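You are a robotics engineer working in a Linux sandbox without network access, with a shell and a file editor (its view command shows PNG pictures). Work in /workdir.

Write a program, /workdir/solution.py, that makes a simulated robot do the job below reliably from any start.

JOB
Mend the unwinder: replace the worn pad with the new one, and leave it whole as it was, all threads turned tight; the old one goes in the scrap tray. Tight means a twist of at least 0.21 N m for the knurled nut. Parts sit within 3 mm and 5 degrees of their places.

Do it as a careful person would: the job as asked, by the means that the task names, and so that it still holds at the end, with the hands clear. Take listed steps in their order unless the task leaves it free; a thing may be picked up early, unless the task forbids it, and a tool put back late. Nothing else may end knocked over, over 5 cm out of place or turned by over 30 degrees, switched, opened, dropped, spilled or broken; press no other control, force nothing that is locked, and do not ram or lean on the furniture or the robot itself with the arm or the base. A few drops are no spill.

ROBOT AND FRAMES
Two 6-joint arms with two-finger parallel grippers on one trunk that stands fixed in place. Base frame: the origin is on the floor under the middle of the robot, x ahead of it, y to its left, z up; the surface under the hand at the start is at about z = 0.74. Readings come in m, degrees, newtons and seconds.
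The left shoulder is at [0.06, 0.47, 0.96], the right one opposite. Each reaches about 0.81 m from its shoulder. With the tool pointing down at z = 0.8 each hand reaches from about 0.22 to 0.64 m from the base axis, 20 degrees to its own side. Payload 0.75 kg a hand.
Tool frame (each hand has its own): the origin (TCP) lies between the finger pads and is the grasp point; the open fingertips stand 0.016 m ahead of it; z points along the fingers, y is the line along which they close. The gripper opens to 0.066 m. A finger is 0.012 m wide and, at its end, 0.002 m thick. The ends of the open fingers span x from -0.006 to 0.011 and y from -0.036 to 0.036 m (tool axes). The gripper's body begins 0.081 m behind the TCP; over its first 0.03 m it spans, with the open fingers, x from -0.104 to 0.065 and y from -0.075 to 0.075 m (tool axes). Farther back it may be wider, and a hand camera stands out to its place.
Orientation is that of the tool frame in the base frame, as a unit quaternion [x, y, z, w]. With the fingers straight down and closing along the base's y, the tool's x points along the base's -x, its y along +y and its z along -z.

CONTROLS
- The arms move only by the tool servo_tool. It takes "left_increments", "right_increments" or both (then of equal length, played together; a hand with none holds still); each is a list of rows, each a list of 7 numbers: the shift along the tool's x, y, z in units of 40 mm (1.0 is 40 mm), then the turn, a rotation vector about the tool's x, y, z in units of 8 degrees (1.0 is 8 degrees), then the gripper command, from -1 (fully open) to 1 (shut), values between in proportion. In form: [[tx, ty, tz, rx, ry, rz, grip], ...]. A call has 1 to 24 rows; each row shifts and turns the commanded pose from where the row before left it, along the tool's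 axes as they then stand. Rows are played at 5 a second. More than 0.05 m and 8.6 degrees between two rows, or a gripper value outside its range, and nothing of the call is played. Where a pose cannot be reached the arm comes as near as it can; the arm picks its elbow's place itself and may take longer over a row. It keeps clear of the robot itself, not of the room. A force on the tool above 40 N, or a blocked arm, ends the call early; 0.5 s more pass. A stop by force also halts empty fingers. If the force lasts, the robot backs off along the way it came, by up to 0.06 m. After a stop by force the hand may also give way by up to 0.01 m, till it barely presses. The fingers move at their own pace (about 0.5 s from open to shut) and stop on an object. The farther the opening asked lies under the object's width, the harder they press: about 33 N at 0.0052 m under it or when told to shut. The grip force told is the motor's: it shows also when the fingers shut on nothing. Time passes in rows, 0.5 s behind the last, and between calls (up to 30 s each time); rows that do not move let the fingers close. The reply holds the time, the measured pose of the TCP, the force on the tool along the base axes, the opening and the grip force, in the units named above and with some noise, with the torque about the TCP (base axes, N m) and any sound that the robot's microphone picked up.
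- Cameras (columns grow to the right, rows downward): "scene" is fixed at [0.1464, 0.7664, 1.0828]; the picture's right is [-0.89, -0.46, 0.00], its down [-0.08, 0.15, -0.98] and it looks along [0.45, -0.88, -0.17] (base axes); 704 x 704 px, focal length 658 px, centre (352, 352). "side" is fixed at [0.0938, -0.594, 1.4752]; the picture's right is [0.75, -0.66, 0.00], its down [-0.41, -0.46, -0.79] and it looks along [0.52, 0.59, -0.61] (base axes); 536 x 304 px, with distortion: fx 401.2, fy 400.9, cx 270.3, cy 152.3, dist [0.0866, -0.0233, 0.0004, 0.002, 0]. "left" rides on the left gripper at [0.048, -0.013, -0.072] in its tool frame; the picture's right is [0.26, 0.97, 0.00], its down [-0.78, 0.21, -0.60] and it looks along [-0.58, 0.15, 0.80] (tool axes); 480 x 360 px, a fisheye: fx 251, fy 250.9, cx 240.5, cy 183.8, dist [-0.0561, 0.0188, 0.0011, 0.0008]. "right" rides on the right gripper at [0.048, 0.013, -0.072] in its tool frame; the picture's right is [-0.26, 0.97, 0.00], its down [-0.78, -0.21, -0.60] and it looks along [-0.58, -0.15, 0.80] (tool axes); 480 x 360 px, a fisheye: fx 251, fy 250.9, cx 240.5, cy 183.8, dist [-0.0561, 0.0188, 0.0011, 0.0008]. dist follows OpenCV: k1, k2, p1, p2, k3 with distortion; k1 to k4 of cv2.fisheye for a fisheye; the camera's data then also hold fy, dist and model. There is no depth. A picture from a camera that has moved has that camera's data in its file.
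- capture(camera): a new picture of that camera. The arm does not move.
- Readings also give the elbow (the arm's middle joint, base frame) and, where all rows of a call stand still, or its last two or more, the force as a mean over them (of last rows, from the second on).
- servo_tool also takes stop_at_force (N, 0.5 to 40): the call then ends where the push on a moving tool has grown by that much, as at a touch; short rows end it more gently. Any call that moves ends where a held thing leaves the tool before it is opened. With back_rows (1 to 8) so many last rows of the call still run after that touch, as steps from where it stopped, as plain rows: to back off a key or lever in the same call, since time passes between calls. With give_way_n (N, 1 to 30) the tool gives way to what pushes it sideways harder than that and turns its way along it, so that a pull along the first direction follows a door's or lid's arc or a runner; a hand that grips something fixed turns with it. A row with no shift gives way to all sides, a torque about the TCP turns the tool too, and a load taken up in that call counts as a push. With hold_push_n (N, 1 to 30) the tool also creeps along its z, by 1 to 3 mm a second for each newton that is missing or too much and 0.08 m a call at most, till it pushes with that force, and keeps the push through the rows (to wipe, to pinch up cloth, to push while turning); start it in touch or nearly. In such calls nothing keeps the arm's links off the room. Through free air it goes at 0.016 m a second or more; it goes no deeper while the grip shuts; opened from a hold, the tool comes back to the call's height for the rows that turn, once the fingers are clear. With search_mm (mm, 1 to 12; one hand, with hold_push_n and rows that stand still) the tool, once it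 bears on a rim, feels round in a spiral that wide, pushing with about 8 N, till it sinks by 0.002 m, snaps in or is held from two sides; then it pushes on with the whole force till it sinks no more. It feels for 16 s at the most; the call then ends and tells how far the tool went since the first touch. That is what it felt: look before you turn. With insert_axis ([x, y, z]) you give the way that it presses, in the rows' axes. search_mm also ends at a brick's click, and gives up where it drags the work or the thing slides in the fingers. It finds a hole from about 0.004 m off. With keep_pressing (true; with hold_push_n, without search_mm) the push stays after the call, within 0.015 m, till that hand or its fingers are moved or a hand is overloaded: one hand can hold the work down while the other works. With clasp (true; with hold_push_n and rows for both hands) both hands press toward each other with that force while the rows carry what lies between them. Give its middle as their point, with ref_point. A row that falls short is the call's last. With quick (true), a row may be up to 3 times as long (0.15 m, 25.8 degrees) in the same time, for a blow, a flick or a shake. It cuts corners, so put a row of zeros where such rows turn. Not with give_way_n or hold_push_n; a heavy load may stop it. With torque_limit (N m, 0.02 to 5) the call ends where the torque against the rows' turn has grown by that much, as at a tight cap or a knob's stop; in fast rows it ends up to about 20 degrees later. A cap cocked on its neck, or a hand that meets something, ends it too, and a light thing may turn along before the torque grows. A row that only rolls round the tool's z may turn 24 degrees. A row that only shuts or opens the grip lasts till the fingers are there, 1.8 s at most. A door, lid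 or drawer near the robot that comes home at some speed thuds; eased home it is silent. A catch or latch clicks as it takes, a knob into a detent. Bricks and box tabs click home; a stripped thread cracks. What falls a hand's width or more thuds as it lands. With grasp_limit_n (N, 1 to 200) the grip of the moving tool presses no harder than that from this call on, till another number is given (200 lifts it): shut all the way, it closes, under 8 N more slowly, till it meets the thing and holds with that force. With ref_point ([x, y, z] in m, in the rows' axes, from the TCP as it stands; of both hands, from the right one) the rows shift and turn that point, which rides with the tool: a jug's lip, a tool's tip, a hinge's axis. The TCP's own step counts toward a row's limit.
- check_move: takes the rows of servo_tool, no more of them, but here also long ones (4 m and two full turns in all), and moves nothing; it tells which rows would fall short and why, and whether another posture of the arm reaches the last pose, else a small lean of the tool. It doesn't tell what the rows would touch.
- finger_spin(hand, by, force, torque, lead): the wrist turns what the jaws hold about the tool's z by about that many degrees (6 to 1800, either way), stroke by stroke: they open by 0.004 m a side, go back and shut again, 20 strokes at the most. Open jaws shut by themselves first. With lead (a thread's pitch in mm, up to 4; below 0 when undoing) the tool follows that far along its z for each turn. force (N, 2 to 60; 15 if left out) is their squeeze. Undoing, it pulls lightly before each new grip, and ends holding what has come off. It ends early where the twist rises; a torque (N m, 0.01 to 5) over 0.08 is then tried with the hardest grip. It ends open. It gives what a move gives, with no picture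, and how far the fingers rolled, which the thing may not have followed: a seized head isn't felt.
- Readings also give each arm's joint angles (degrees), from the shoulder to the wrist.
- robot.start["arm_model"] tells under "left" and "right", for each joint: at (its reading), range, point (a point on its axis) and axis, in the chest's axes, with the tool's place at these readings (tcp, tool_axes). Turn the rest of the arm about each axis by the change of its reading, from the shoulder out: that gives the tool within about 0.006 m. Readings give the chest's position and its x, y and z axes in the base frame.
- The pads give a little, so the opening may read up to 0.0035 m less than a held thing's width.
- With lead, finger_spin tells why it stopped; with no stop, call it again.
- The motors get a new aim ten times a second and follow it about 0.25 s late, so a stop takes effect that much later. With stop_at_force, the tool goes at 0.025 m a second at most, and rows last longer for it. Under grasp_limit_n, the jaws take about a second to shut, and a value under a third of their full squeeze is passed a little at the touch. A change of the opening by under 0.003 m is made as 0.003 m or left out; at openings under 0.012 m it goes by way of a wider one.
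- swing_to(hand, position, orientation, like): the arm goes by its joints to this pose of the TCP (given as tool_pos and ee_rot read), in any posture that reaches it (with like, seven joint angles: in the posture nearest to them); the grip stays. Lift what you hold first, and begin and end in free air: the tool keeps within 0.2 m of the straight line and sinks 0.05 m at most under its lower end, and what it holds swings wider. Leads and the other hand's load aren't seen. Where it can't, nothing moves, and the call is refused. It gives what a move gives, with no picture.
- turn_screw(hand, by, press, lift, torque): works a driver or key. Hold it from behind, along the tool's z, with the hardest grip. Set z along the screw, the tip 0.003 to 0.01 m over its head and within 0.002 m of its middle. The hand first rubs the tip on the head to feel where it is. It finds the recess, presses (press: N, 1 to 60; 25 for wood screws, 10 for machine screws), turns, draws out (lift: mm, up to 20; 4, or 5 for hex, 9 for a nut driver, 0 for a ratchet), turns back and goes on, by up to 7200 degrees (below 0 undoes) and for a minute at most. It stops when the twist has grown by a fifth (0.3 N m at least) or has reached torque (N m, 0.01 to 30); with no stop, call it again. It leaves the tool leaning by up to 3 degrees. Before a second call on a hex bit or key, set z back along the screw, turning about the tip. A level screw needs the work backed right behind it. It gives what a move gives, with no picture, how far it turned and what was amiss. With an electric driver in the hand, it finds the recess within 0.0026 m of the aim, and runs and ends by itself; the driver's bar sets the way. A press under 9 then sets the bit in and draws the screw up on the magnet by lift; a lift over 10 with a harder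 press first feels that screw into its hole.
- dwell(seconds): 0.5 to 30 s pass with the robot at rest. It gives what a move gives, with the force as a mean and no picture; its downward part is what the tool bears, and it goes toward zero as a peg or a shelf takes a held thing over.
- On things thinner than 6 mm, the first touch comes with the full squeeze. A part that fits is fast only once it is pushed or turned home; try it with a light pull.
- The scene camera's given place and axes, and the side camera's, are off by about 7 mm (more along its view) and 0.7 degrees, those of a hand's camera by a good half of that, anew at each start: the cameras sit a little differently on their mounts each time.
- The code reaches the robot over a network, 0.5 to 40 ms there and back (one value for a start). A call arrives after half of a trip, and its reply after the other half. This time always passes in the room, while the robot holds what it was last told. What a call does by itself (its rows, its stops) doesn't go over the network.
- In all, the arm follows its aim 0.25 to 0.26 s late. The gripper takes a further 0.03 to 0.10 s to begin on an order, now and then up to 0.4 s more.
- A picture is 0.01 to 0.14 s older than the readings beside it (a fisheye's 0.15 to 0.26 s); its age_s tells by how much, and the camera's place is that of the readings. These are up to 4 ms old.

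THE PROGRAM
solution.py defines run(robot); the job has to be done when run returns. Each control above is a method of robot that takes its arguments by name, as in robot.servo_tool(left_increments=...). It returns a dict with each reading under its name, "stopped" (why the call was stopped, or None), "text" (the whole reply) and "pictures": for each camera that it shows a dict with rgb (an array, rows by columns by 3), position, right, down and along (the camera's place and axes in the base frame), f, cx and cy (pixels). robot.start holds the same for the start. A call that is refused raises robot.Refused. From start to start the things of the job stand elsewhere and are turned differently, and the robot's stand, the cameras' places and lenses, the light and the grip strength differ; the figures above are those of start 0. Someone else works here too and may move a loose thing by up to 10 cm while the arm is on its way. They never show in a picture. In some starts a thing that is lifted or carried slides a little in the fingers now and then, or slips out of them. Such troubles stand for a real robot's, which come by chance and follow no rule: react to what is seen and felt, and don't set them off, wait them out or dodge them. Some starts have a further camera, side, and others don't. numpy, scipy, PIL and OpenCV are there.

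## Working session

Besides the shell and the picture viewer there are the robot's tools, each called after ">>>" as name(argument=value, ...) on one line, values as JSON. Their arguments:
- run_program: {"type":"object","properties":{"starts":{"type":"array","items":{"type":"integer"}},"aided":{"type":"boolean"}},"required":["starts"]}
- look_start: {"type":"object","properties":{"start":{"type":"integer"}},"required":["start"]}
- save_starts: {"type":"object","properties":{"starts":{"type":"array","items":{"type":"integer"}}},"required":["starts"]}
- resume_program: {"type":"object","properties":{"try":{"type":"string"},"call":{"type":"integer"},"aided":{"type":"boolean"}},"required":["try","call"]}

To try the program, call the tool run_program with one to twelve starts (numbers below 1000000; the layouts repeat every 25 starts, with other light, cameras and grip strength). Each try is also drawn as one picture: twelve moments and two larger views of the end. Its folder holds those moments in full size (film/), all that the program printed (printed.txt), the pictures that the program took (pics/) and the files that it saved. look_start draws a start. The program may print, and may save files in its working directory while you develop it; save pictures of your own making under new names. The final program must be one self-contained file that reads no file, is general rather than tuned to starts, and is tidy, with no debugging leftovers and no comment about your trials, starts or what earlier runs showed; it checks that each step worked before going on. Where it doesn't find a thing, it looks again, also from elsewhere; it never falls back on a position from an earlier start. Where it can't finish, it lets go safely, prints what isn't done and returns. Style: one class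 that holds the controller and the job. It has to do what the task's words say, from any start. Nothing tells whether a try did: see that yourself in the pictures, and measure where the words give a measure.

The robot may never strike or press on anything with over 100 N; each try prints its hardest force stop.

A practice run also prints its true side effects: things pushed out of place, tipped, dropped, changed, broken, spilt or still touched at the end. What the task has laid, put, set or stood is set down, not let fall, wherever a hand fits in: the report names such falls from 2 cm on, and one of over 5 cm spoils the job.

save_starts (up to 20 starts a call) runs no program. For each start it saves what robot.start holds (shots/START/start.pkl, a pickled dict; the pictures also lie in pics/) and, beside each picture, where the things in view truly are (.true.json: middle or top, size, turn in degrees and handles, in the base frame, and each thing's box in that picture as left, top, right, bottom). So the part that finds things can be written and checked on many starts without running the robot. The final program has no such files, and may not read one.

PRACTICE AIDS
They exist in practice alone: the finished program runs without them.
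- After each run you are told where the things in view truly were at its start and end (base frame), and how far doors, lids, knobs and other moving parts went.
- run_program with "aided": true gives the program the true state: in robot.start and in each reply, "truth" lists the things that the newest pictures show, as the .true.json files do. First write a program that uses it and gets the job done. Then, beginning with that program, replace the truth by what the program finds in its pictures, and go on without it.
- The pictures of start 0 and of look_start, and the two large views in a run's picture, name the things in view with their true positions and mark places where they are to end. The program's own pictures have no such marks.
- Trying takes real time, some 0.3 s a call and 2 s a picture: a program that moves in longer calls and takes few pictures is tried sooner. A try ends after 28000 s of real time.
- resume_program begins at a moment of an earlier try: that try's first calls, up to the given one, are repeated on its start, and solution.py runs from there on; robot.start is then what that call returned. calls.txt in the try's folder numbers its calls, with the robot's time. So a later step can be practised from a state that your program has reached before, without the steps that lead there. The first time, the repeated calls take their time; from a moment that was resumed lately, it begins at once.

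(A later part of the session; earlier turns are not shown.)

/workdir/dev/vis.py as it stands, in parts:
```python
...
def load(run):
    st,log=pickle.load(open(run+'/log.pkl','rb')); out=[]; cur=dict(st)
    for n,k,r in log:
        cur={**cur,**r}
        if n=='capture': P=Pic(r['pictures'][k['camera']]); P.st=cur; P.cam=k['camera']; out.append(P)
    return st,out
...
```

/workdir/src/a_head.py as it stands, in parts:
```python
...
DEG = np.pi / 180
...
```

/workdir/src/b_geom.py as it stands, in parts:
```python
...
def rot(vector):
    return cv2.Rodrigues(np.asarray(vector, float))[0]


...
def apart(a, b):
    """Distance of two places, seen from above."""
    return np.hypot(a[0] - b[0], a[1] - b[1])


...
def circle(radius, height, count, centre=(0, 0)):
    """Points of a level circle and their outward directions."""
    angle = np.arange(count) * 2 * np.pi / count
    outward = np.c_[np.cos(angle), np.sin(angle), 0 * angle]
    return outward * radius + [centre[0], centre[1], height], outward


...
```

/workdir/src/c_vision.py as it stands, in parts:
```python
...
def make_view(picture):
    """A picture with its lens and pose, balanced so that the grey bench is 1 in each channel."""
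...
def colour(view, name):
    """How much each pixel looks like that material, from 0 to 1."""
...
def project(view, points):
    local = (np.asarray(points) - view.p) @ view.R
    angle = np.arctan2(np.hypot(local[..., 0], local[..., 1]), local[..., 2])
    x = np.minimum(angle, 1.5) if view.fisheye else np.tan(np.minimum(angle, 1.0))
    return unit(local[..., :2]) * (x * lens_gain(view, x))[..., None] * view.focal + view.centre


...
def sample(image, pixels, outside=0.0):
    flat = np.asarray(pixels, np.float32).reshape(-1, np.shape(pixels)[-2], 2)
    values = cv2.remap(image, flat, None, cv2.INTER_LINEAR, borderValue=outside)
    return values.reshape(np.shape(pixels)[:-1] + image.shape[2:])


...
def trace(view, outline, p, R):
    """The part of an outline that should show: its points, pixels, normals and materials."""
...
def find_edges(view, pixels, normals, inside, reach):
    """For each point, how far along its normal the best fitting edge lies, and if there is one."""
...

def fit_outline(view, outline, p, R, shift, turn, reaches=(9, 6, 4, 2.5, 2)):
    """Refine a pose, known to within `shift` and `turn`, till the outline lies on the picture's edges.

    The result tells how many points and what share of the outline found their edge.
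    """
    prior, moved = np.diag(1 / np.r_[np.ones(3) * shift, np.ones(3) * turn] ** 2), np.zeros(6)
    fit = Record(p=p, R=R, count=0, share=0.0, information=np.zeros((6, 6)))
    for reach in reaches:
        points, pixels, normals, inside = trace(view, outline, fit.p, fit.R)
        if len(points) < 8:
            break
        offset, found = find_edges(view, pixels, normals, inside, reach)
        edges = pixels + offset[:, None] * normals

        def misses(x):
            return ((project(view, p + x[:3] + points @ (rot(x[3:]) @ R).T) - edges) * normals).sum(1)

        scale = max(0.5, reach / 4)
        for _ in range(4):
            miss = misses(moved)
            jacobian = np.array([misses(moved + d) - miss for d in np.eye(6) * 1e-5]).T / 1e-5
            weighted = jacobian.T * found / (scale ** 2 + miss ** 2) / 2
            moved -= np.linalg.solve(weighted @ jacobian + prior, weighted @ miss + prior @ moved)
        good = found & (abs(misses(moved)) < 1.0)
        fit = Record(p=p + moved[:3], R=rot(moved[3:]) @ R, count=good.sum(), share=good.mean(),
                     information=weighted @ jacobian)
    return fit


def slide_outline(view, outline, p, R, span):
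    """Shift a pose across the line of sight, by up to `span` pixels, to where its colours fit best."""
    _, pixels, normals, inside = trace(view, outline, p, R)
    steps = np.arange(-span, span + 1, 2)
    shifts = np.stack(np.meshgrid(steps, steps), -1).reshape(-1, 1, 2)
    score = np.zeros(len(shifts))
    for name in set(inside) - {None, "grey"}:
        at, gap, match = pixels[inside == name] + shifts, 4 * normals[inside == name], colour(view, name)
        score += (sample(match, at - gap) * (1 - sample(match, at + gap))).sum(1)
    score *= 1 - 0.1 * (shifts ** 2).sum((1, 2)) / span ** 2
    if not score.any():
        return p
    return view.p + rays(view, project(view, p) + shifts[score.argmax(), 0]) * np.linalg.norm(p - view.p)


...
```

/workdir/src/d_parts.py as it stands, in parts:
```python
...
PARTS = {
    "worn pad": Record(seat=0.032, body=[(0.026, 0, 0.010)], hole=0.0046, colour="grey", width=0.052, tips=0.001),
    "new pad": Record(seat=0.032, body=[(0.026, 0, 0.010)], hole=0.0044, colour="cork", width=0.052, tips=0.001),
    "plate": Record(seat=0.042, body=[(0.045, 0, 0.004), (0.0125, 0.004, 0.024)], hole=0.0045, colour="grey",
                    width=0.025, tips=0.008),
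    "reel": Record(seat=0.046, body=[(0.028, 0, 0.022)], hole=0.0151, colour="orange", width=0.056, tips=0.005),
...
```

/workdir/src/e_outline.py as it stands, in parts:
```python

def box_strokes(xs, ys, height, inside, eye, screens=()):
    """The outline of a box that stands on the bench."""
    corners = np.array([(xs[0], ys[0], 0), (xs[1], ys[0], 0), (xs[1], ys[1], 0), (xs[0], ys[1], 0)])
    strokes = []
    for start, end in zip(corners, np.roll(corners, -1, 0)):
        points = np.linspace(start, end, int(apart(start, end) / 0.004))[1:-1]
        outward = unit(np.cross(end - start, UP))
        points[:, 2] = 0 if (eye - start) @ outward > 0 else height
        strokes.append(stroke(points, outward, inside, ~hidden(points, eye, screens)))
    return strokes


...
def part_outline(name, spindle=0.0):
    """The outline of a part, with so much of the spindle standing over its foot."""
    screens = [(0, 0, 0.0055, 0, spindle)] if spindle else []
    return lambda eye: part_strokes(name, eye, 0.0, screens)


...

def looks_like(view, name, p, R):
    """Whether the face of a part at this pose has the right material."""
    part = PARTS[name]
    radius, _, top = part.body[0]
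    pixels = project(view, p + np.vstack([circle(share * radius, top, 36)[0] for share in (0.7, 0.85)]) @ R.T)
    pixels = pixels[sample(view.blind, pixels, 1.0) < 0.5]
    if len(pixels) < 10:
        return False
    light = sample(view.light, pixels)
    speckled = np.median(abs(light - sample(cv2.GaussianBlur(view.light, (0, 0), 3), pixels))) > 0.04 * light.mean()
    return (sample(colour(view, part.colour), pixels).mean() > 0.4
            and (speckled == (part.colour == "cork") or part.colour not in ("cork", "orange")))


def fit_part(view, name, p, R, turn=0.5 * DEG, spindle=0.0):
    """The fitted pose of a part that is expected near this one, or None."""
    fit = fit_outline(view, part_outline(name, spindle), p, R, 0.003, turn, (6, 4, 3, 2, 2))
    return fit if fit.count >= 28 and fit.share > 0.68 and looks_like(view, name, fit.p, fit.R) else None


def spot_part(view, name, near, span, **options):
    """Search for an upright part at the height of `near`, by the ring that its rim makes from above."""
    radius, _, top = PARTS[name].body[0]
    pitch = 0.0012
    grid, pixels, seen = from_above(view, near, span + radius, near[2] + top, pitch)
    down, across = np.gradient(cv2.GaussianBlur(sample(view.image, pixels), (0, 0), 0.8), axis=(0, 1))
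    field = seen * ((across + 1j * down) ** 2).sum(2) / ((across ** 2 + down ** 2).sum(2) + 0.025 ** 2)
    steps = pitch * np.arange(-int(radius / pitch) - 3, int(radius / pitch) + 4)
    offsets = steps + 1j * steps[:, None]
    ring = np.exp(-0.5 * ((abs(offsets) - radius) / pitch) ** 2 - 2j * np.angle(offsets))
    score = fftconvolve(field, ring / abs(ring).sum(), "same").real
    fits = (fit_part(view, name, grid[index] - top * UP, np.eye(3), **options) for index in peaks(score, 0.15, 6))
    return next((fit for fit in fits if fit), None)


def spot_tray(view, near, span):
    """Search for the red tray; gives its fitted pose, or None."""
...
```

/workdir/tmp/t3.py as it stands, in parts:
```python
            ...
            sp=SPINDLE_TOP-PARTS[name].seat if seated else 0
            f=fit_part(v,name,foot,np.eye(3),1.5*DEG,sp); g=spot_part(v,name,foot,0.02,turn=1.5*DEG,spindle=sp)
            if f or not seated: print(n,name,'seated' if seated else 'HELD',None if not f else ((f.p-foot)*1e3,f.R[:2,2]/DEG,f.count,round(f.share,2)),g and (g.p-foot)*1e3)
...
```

View /workdir/tmp/a.png

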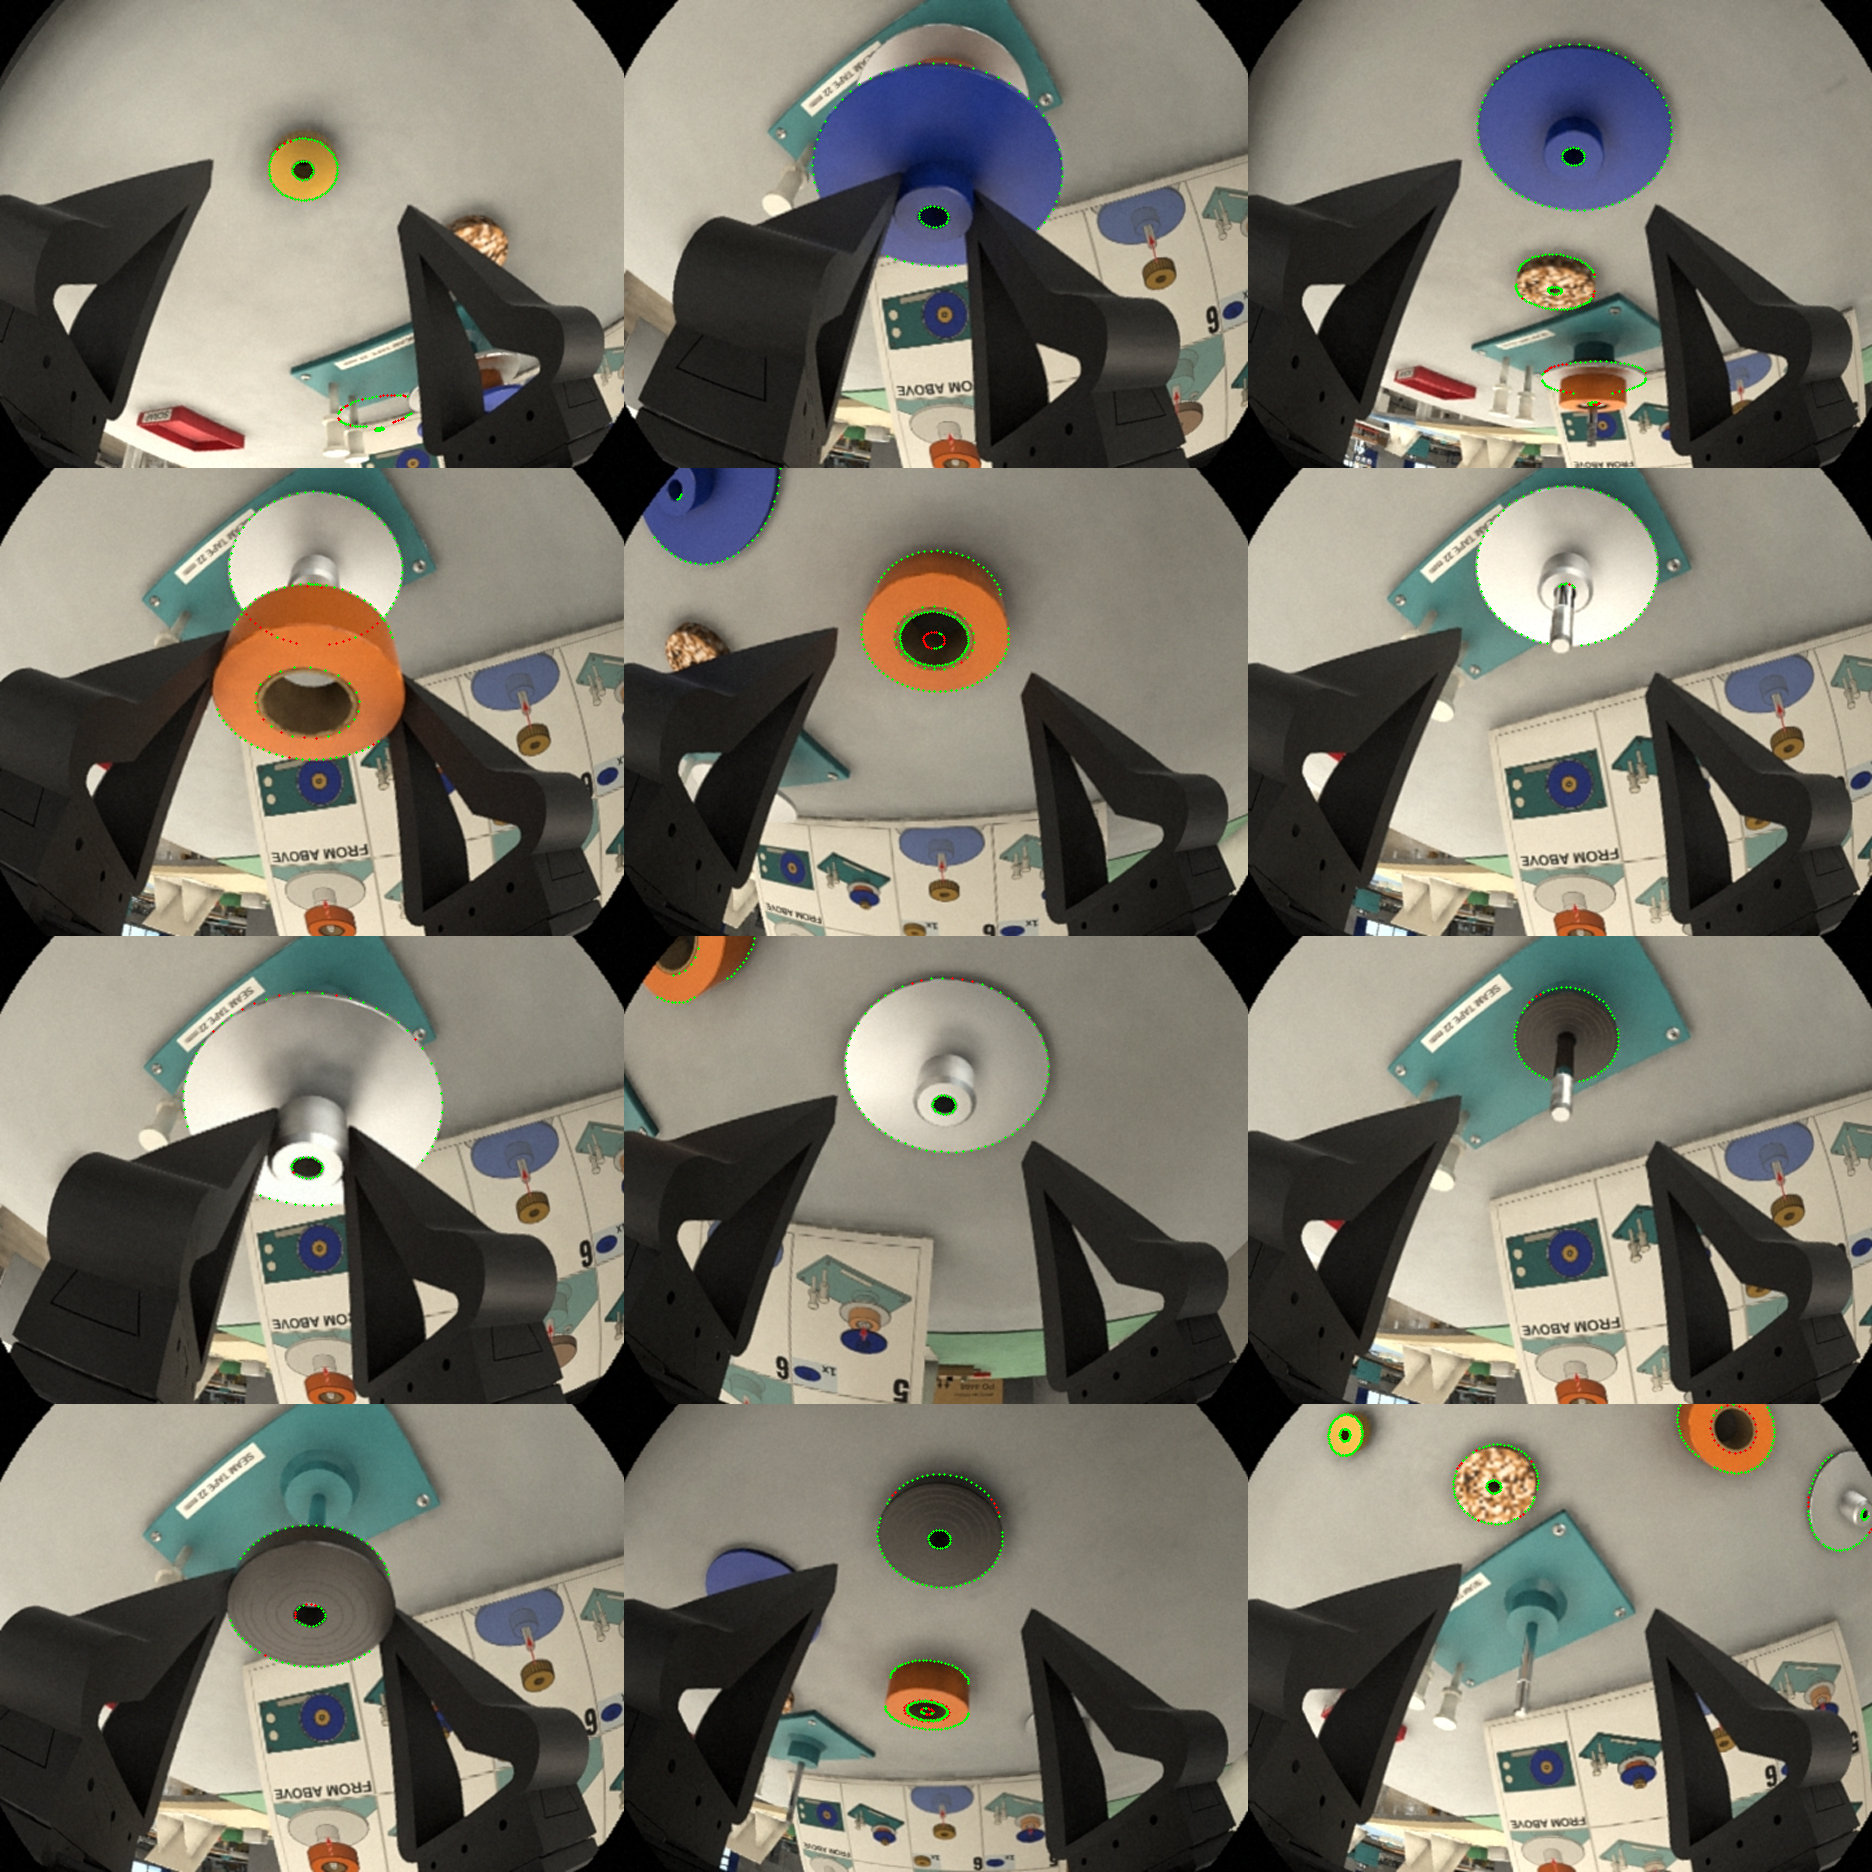

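```bash
cd /workdir; python3 - <<'E'
s=open('src/c_vision.py').read()
a=s.index("def fit_outline("); b=s.index("def slide_outline")
s=s[:a]+'''def fit_outline(view, outline, p, R, shift, turn, reaches=(9, 6, 4, 2.5, 2)):
    """Refine a pose, known to within `shift` and `turn`, till the outline lies on the picture's edges.

    A seventh unknown is how far blur has moved all edges outward.  The result tells how many
    points, and what share of the outline, found their edge.
    """
    prior, moved = np.diag(1 / np.r_[np.ones(3) * shift, np.ones(3) * turn, 0.2] ** 2), np.zeros(7)
    fit = Record(p=p, R=R, count=0, share=0.0, information=np.zeros((6, 6)))
    for reach in reaches:
        points, pixels, normals, inside = trace(view, outline, fit.p, fit.R)
        if len(points) < 8:
            break
        offset, found = find_edges(view, pixels, normals, inside, reach)
        edges = pixels + offset[:, None] * normals

        def misses(x):
            return ((project(view, p + x[:3] + points @ (rot(x[3:6]) @ R).T) - edges) * normals).sum(1) + x[6]

        scale = max(0.5, reach / 4)
        for _ in range(4):
            miss = misses(moved)
            jacobian = np.array([misses(moved + d) - miss for d in np.eye(7) * 1e-5]).T / 1e-5
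            weighted = jacobian.T * found / (scale ** 2 + miss ** 2) / 2
            normal = weighted @ jacobian
            moved -= np.linalg.solve(normal + prior, weighted @ miss + prior @ moved)
        good = found & (abs(misses(moved)) < 1.0)
        fit = Record(p=p + moved[:3], R=rot(moved[3:6]) @ R, count=good.sum(), share=good.mean(),
                     information=normal[:6, :6] - np.outer(normal[6, :6], normal[6, :6]) / (normal + prior)[6, 6])
    return fit


'''+s[b:]
open('src/c_vision.py','w').write(s)
s=open('src/e_outline.py').read()
a=s.index("def looks_like("); b=s.index("def spot_part")
s=s[:a]+'''def looks_like(view, name, p, R):
    """Whether the face of a part at this pose has the right material."""
    part = PARTS[name]
    radius, _, top = part.body[0]
    pixels = project(view, p + np.vstack([circle(share * radius, top, 36)[0] for share in (0.7, 0.85)]) @ R.T)
    pixels = pixels[sample(view.blind, pixels, 1.0) < 0.5]
    if len(pixels) < 10:
        return False
    light = sample(view.light, pixels)
    grain = np.median(abs(np.diff(light))) / light.mean()
    material = sample(colour(view, part.colour), pixels).mean()
    DBG.append((material, grain, np.median(light)))
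    return material > 0.4 and {"cork": grain > 0.04, "orange": grain < 0.04, "brass": np.median(light) > 0.35}.get(part.colour, True)


def fit_part(view, name, p, R, rise=0.001, turn=0.5 * DEG, spindle=0.0):
    """The fitted pose of a part that is expected near this one, or None."""
    fit = fit_outline(view, part_outline(name, spindle), p, R, [0.004, 0.004, rise], turn, (6, 4, 3, 2, 2))
    return fit if fit.count >= 28 and fit.share > 0.68 and looks_like(view, name, fit.p, fit.R) else None


'''+s[b:]
s=s.replace("def box_strokes","DBG = []\ndef box_strokes",1)
open('src/e_outline.py','w').write(s)
E
sed -i 's/np.eye(3),1.5\*DEG,sp)/np.eye(3),0.002,1.5*DEG,sp)/; s/if f or on: print(n,name,.bench.,None if not f else ((f.p\*1e3),f.count,round(f.share,2))/if f: print(n,name,"bench",f.p*1e3,f.count,round(f.share,2),np.array(DBG[-1])/' tmp/t3.py; python3 tmp/t3.py | grep -v "None None" | sed 's/np.int64//; s/np.float64//; s/array//g'
cat > tmp/t4.py <<'E'
exec(open('tmp/off.py').read())
for s in range(40):
    st=pickle.load(open(f'shots/{s}/start.pkl','rb')); th={}
    for f in glob.glob(f'shots/{s}/pics/*.true.json'):
        for t in json.load(open(f))['things']: th[t['name']]=t
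    o=f'{s:2d} '; t0=time.time()
    for c in('scene','side','left','right'):
        v=make_view(st['pictures'][c])
        f=spot_part(v,'new pad',np.array([.45,.1,.74]),0.35,rise=0.005)
        o+=f"{c[:2]} "+(f"{apart(f.p,th['new pad']['centre'])*1e3:3.0f} {f.share:.2f} {DBG[-1][0]:.2f} {DBG[-1][1]:.2f}" if f else '  -               ')
        f=spot_tray(v,np.array([.45,0,.74]),0.5); t=th['scrap tray']
        o+=(f" T{apart(f.p,t.get('top',t.get('centre')))*1e3:3.0f} {f.share:.2f}|" if f else ' T  -     |')
    print(o,'%.1f'%(time.time()-t0))
E
python3 tmp/t4.py
```

```text
294 nut bench [300.25  69.61 738.5 ] 90 0.94 [1.   0.02 0.87] [0.297, 0.065, 0.747] 0.08s
298 new pad bench [391.48 131.24 739.85] 90 0.94 [1.   0.14 1.02] [0.39, 0.127, 0.745] 0.11s
298 cheek seated (([ 0.12,  0.28, -0.2 ]), ([ 0.32, -0.09]), (75), (0.91)) [ 0.04  0.34 -0.11]
298 nut bench [299.64  69.4  740.01] 90 0.98 [1.   0.01 0.97] [0.297, 0.065, 0.747] 0.10s
303 cheek seated (([-0.04,  0.29,  0.51]), ([0.49, 0.04]), (79), (0.98)) [-0.01  0.27  0.45]
307 cheek seated (([0.4 , 0.59, 0.59]), ([-0.09,  0.17]), (62), (0.94)) [0.42 0.59 0.57]
311 cheek HELD (([-1.02, -0.09,  0.29]), ([ 0.99, -0.34]), (75), (1.0)) [-1.01 -0.09  0.28]
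320 new pad bench [391.4  132.73 739.58] 89 0.93 [1.   0.12 1.03] [0.39, 0.127, 0.745] 0.10s
320 plate seated (([ 4.41,  0.47, -1.21]), ([-0.75,  1.09]), (69), (0.78)) None
320 reel seated (([ 2.05,  1.06, -0.48]), ([-0.92,  0.  ]), (86), (0.95)) None
320 cheek bench [305.47 201.45 739.51] 96 1.0 [1.   0.02 0.69] [0.306, 0.196, 0.748] 0.09s
324 new pad bench [391.32 131.02 739.87] 83 0.86 [1.   0.15 1.03] [0.39, 0.127, 0.745] 0.09s
324 plate seated (([ 1.65, -1.06, -1.81]), ([0.06, 0.07]), (64), (0.79)) [ 1.09 -0.69 -1.16]
324 reel seated (([-0.17,  0.21, -0.62]), ([-0.2 , -0.08]), (73), (0.83)) [-0.4   0.38 -0.36]
324 nut bench [299.37  68.9  739.7 ] 96 1.0 [1.   0.01 0.96] [0.297, 0.065, 0.747] 0.08s
327 plate seated (([ 0.32,  0.2 , -0.54]), ([-0.28,  0.72]), (69), (0.93)) [ 0.28  0.22 -0.44]
327 reel seated (([ 0.1 ,  0.12, -0.5 ]), ([ 0.44, -0.23]), (83), (0.97)) [ 0.06  0.14 -0.39]
334 reel seated (([0.1 , 0.75, 0.49]), ([ 0.22, -0.36]), (80), (0.99)) [0.12 0.74 0.47]
338 plate seated (([-0.12,  0.06, -0.98]), ([-0.7 ,  1.33]), (56), (0.75)) [-0.19  0.09 -0.8 ]
338 reel HELD (([-0.09, -0.09,  0.49]), ([-0.45, -0.43]), (74), (0.92)) [-0.07 -0.1   0.47]
347 reel bench [404.92 276.72 739.93] 95 0.99 [1.   0.01 0.9 ] [0.406, 0.272, 0.751] 0.09s
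347 cheek bench [304.5  199.35 739.29] 33 1.0 [1.   0.01 0.72] [0.306, 0.196, 0.748] 0.12s
351 new pad bench [391.23 130.87 740.11] 85 0.89 [1.   0.15 1.01] [0.39, 0.127, 0.745] 0.09s
351 plate seated (([ 0.35, -0.74, -0.56]), ([ 1.24, -0.42]), (74), (0.91)) [ 0.16 -0.64 -0.33]
351 reel bench [406.3  276.41 739.69] 49 0.7 [1.   0.01 0.76] [0.406, 0.272, 0.751] 0.10s
351 nut bench [299.3   68.53 739.73] 96 1.0 [1.   0.   1.06] [0.297, 0.065, 0.747] 0.09s
355 plate seated (([-0.39,  0.18, -1.01]), ([-0.23,  0.75]), (74), (0.99)) [-0.45  0.21 -0.83]
359 plate bench [680.94 -33.79 738.69] 60 0.69 [1.   0.01 1.23] [0.484, 0.104, 0.794] 0.12s
359 plate seated (([-0.07,  0.4 , -0.28]), ([-0.22,  0.39]), (59), (0.91)) [-0.08  0.4  -0.27]
363 plate HELD (([-0.04, -0.28, -0.08]), ([-0.14, -0.02]), (69), (0.93)) [-0.04 -0.28 -0.08]
372 plate bench [486.51 381.14 739.73] 91 0.95 [1.   0.02 1.34] [0.488, 0.377, 0.752] 0.11s
372 reel bench [404.61 274.84 740.07] 28 1.0 [1.   0.01 0.96] [0.406, 0.272, 0.751] 0.13s
376 new pad bench [391.39 130.85 739.98] 88 0.92 [1.   0.13 1.04] [0.39, 0.127, 0.745] 0.10s
376 worn pad seated (([-0.86,  0.03, -0.56]), ([ 0.73, -0.38]), (73), (0.99)) [-1.11  0.21 -0.24]
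376 plate bench [489.09 385.08 738.48] 62 0.9 [1.   0.01 0.93] [0.488, 0.377, 0.752] 0.09s
376 reel bench [406.1  276.37 739.78] 47 0.7 [1.   0.01 0.76] [0.406, 0.272, 0.751] 0.12s
376 nut bench [299.2   68.2  739.64] 96 1.0 [1.   0.   1.05] [0.297, 0.065, 0.747] 0.08s
382 worn pad seated (([-0.89,  0.46, -0.07]), ([ 0.57, -0.07]), (62), (0.95)) [-0.91  0.47 -0.02]
391 worn pad seated (([-0.73,  0.74,  0.13]), ([ 0.46, -0.45]), (67), (0.92)) [-0.72  0.74  0.13]
395 worn pad HELD (([-0.64, -0.3 ,  0.52]), ([0.92, 0.  ]), (73), (0.94)) [-0.62 -0.32  0.47]
406 worn pad bench [291.   319.23 739.1 ] 90 0.94 [1.   0.03 0.55] [0.293, 0.315, 0.745] 0.09s
406 reel bench [404.69 276.8  739.74] 78 0.81 [1.   0.01 1.09] [0.406, 0.272, 0.751] 0.09s
410 new pad bench [391.44 131.05 740.09] 88 0.92 [1.   0.13 1.03] [0.39, 0.127, 0.745] 0.09s
410 plate bench [487.03 383.19 740.26] 53 0.91 [1.   0.01 0.92] [0.488, 0.377, 0.752] 0.10s
410 reel bench [406.39 276.51 739.71] 53 0.73 [1.   0.01 0.75] [0.406, 0.272, 0.751] 0.11s
410 nut bench [299.5   68.76 739.81] 96 1.0 [1.   0.   1.05] [0.297, 0.065, 0.747] 0.09s
 0 sc   5 0.99 1.00 0.14 T  -     |si  10 0.95 1.00 0.06 T  7 0.85|le  21 0.81 1.00 0.07 T  -     |ri   -                T 36 0.82| 1.1
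 1 sc   7 0.85 1.00 0.10 T 26 0.77|si   -                T  7 0.86|le  16 0.89 1.00 0.10 T  -     |ri  13 0.96 1.00 0.08 T 11 0.87| 1.2
 2 sc  35 0.94 1.00 0.11 T  -     |si   -                T 12 0.84|le  10 0.90 1.00 0.08 T 28 0.55|ri  12 0.86 1.00 0.09 T  7 0.78| 1.2
 3 sc  11 0.97 1.00 0.06 T 20 0.83|si   1 0.97 1.00 0.09 T  5 0.65|le  16 0.81 1.00 0.09 T  -     |ri  25 0.92 1.00 0.05 T 19 0.83| 1.0
 4 sc   -                T 24 0.83|si   -                T  5 1.00|le   -                T 26 1.00|ri   -                T 16 0.97| 1.3
 5 sc   -                T 39 0.67|si  13 0.97 1.00 0.08 T 16 1.00|le  27 0.93 1.00 0.08 T  -     |ri   -                T 45 0.96| 1.1
 6 sc  32 0.82 0.88 0.10 T 13 0.81|si   8 0.99 1.00 0.07 T 23 1.00|le   -                T  -     |ri   -                T 49 0.96| 1.2
 7 sc   -                T 41 0.82|si  10 0.90 1.00 0.05 T 12 1.00|le  10 0.95 1.00 0.07 T  -     |ri   8 0.96 1.00 0.06 T 32 0.96| 1.0
 8 sc  23 0.95 1.00 0.12 T 26 0.72|si   7 0.98 0.90 0.05 T  2 0.82|le  11 0.93 1.00 0.07 T  3 0.56|ri  36 0.84 1.00 0.08 T 39 0.85| 1.0
 9 sc  19 0.93 1.00 0.11 T 37 0.81|si   7 0.88 0.53 0.05 T  4 0.87|le   -                T  -     |ri   -                T 48 0.80| 1.1
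10 sc  53 0.73 0.70 0.05 T 21 0.80|si   5 0.94 1.00 0.10 T 15 0.84|le   9 0.80 1.00 0.12 T  -     |ri  40 0.75 1.00 0.06 T 18 0.94| 0.9
11 sc   -                T 16 0.82|si   6 0.99 1.00 0.07 T  -     |le   6 0.96 1.00 0.08 T  -     |ri   -                T 29 0.85| 1.1
12 sc   9 0.98 1.00 0.09 T  -     |si   7 0.98 1.00 0.06 T 17 0.94|le  37 0.91 1.00 0.05 T  -     |ri  17 0.92 1.00 0.06 T 15 0.84| 1.0
13 sc  19 0.99 1.00 0.14 T 24 0.88|si   -                T  9 0.83|le  17 0.90 1.00 0.06 T  -     |ri   -                T 21 0.82| 1.1
14 sc  13 0.99 1.00 0.16 T 26 0.81|si   6 0.93 0.62 0.06 T  -     |le  34 0.83 1.00 0.11 T  -     |ri  18 0.85 1.00 0.04 T 26 0.95| 1.1
15 sc  11 0.93 1.00 0.13 T 40 0.83|si   -                T  9 1.00|le  30 0.94 1.00 0.08 T  -     |ri   -                T  6 0.83| 1.1
16 sc  16 0.92 1.00 0.12 T 40 0.82|si   -                T  8 0.98|le  20 0.79 1.00 0.11 T  -     |ri  26 0.81 1.00 0.06 T 39 0.92| 1.1
17 sc   -                T 30 0.74|si   -                T 18 0.85|le   8 0.91 1.00 0.10 T  -     |ri  17 0.75 1.00 0.10 T 11 0.58| 1.1
18 sc  26 0.95 1.00 0.09 T 37 0.92|si   8 0.90 1.00 0.05 T 14 0.93|le  22 0.94 1.00 0.06 T  -     |ri   -                T 12 0.77| 1.1
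19 sc   3 0.91 1.00 0.13 T  -     |si  10 0.85 0.91 0.04 T 16 0.61|le  14 0.92 1.00 0.07 T  -     |ri   -                T 33 0.99| 1.0
20 sc   -                T 15 0.83|si   2 0.89 1.00 0.05 T  -     |le   4 0.91 1.00 0.06 T  -     |ri   -                T 29 0.96| 1.1
21 sc   -                T 13 0.82|si   -                T  9 0.84|le  16 0.90 1.00 0.06 T  -     |ri   -                T 38 0.82| 1.1
22 sc  12 0.95 1.00 0.08 T 14 0.83|si   -                T  8 0.98|le  25 0.98 1.00 0.09 T  -     |ri  33 0.82 1.00 0.06 T 42 0.95| 1.0
23 sc   3 0.93 1.00 0.08 T  8 0.82|si   -                T 17 1.00|le  10 0.80 1.00 0.13 T 37 0.82|ri  34 0.91 1.00 0.06 T 51 0.96| 1.1
24 sc  13 0.96 0.98 0.07 T 11 0.80|si   8 0.99 1.00 0.08 T  2 0.81|le  21 0.88 1.00 0.05 T  -     |ri  23 0.93 1.00 0.06 T 14 0.94| 1.0
25 sc   7 0.98 1.00 0.08 T 13 0.84|si   6 0.88 1.00 0.06 T  6 1.00|le  26 0.82 1.00 0.08 T  -     |ri   2 0.81 1.00 0.12 T 35 0.56| 1.0
26 sc   -                T 33 0.81|si   9 0.92 1.00 0.08 T  8 1.00|le   7 0.88 1.00 0.09 T  -     |ri   -                T  3 0.73| 1.1
27 sc   8 0.94 1.00 0.12 T 37 0.81|si   6 0.89 1.00 0.06 T  3 0.84|le  13 0.88 1.00 0.07 T  -     |ri  10 0.79 1.00 0.09 T  4 0.79| 1.0
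28 sc  15 0.95 1.00 0.06 T 36 0.86|si   5 0.92 1.00 0.07 T  7 0.65|le  14 0.96 1.00 0.07 T  -     |ri  16 0.92 1.00 0.05 T 12 0.83| 1.0
29 sc  12 0.97 1.00 0.10 T  -     |si   9 0.95 1.00 0.04 T  6 1.00|le  23 0.93 1.00 0.08 T  -     |ri   -                T 10 0.72| 1.1
30 sc   8 0.94 1.00 0.15 T 17 0.91|si   -                T  3 0.82|le  11 0.96 1.00 0.07 T  -     |ri   -                T 41 0.96| 1.1
31 sc   -                T 20 0.84|si   -                T  9 0.84|le  27 0.94 1.00 0.08 T  -     |ri   -                T 47 0.97| 1.2
32 sc   -                T 53 0.52|si   8 0.97 1.00 0.09 T  7 0.83|le  11 0.91 1.00 0.09 T  -     |ri   6 0.96 1.00 0.06 T 31 0.96| 1.1
33 sc   4 0.94 1.00 0.13 T  3 0.66|si   -                T  7 1.00|le  14 0.88 1.00 0.07 T 39 0.75|ri  24 0.93 1.00 0.07 T 24 0.54| 1.1
34 sc  42 0.97 0.99 0.05 T  8 0.80|si   -                T  8 0.88|le  20 0.90 1.00 0.08 T  -     |ri   -                T 49 0.83| 1.1
35 sc  29 0.73 0.63 0.05 T 20 0.78|si   -                T  8 1.00|le   7 0.75 1.00 0.10 T  -     |ri  30 0.96 1.00 0.10 T 15 0.91| 1.1
36 sc   9 0.99 1.00 0.19 T  4 0.58|si   -                T  8 0.83|le   8 0.95 1.00 0.08 T 12 0.58|ri   -                T 32 0.96| 1.2
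37 sc  39 0.99 0.99 0.09 T 11 0.83|si   7 0.92 1.00 0.05 T  -     |le  28 0.88 1.00 0.11 T  -     |ri  10 0.84 1.00 0.05 T 12 0.91| 1.0
38 sc   -                T 36 0.82|si   4 1.00 1.00 0.08 T  -     |le  21 0.88 1.00 0.10 T  -     |ri   -                T 19 0.82| 1.1
39 sc  20 0.99 1.00 0.08 T 40 0.83|si   2 0.90 0.99 0.05 T 12 0.93|le  21 0.93 1.00 0.09 T  -     |ri  13 0.96 1.00 0.05 T 28 0.97| 1.0
```

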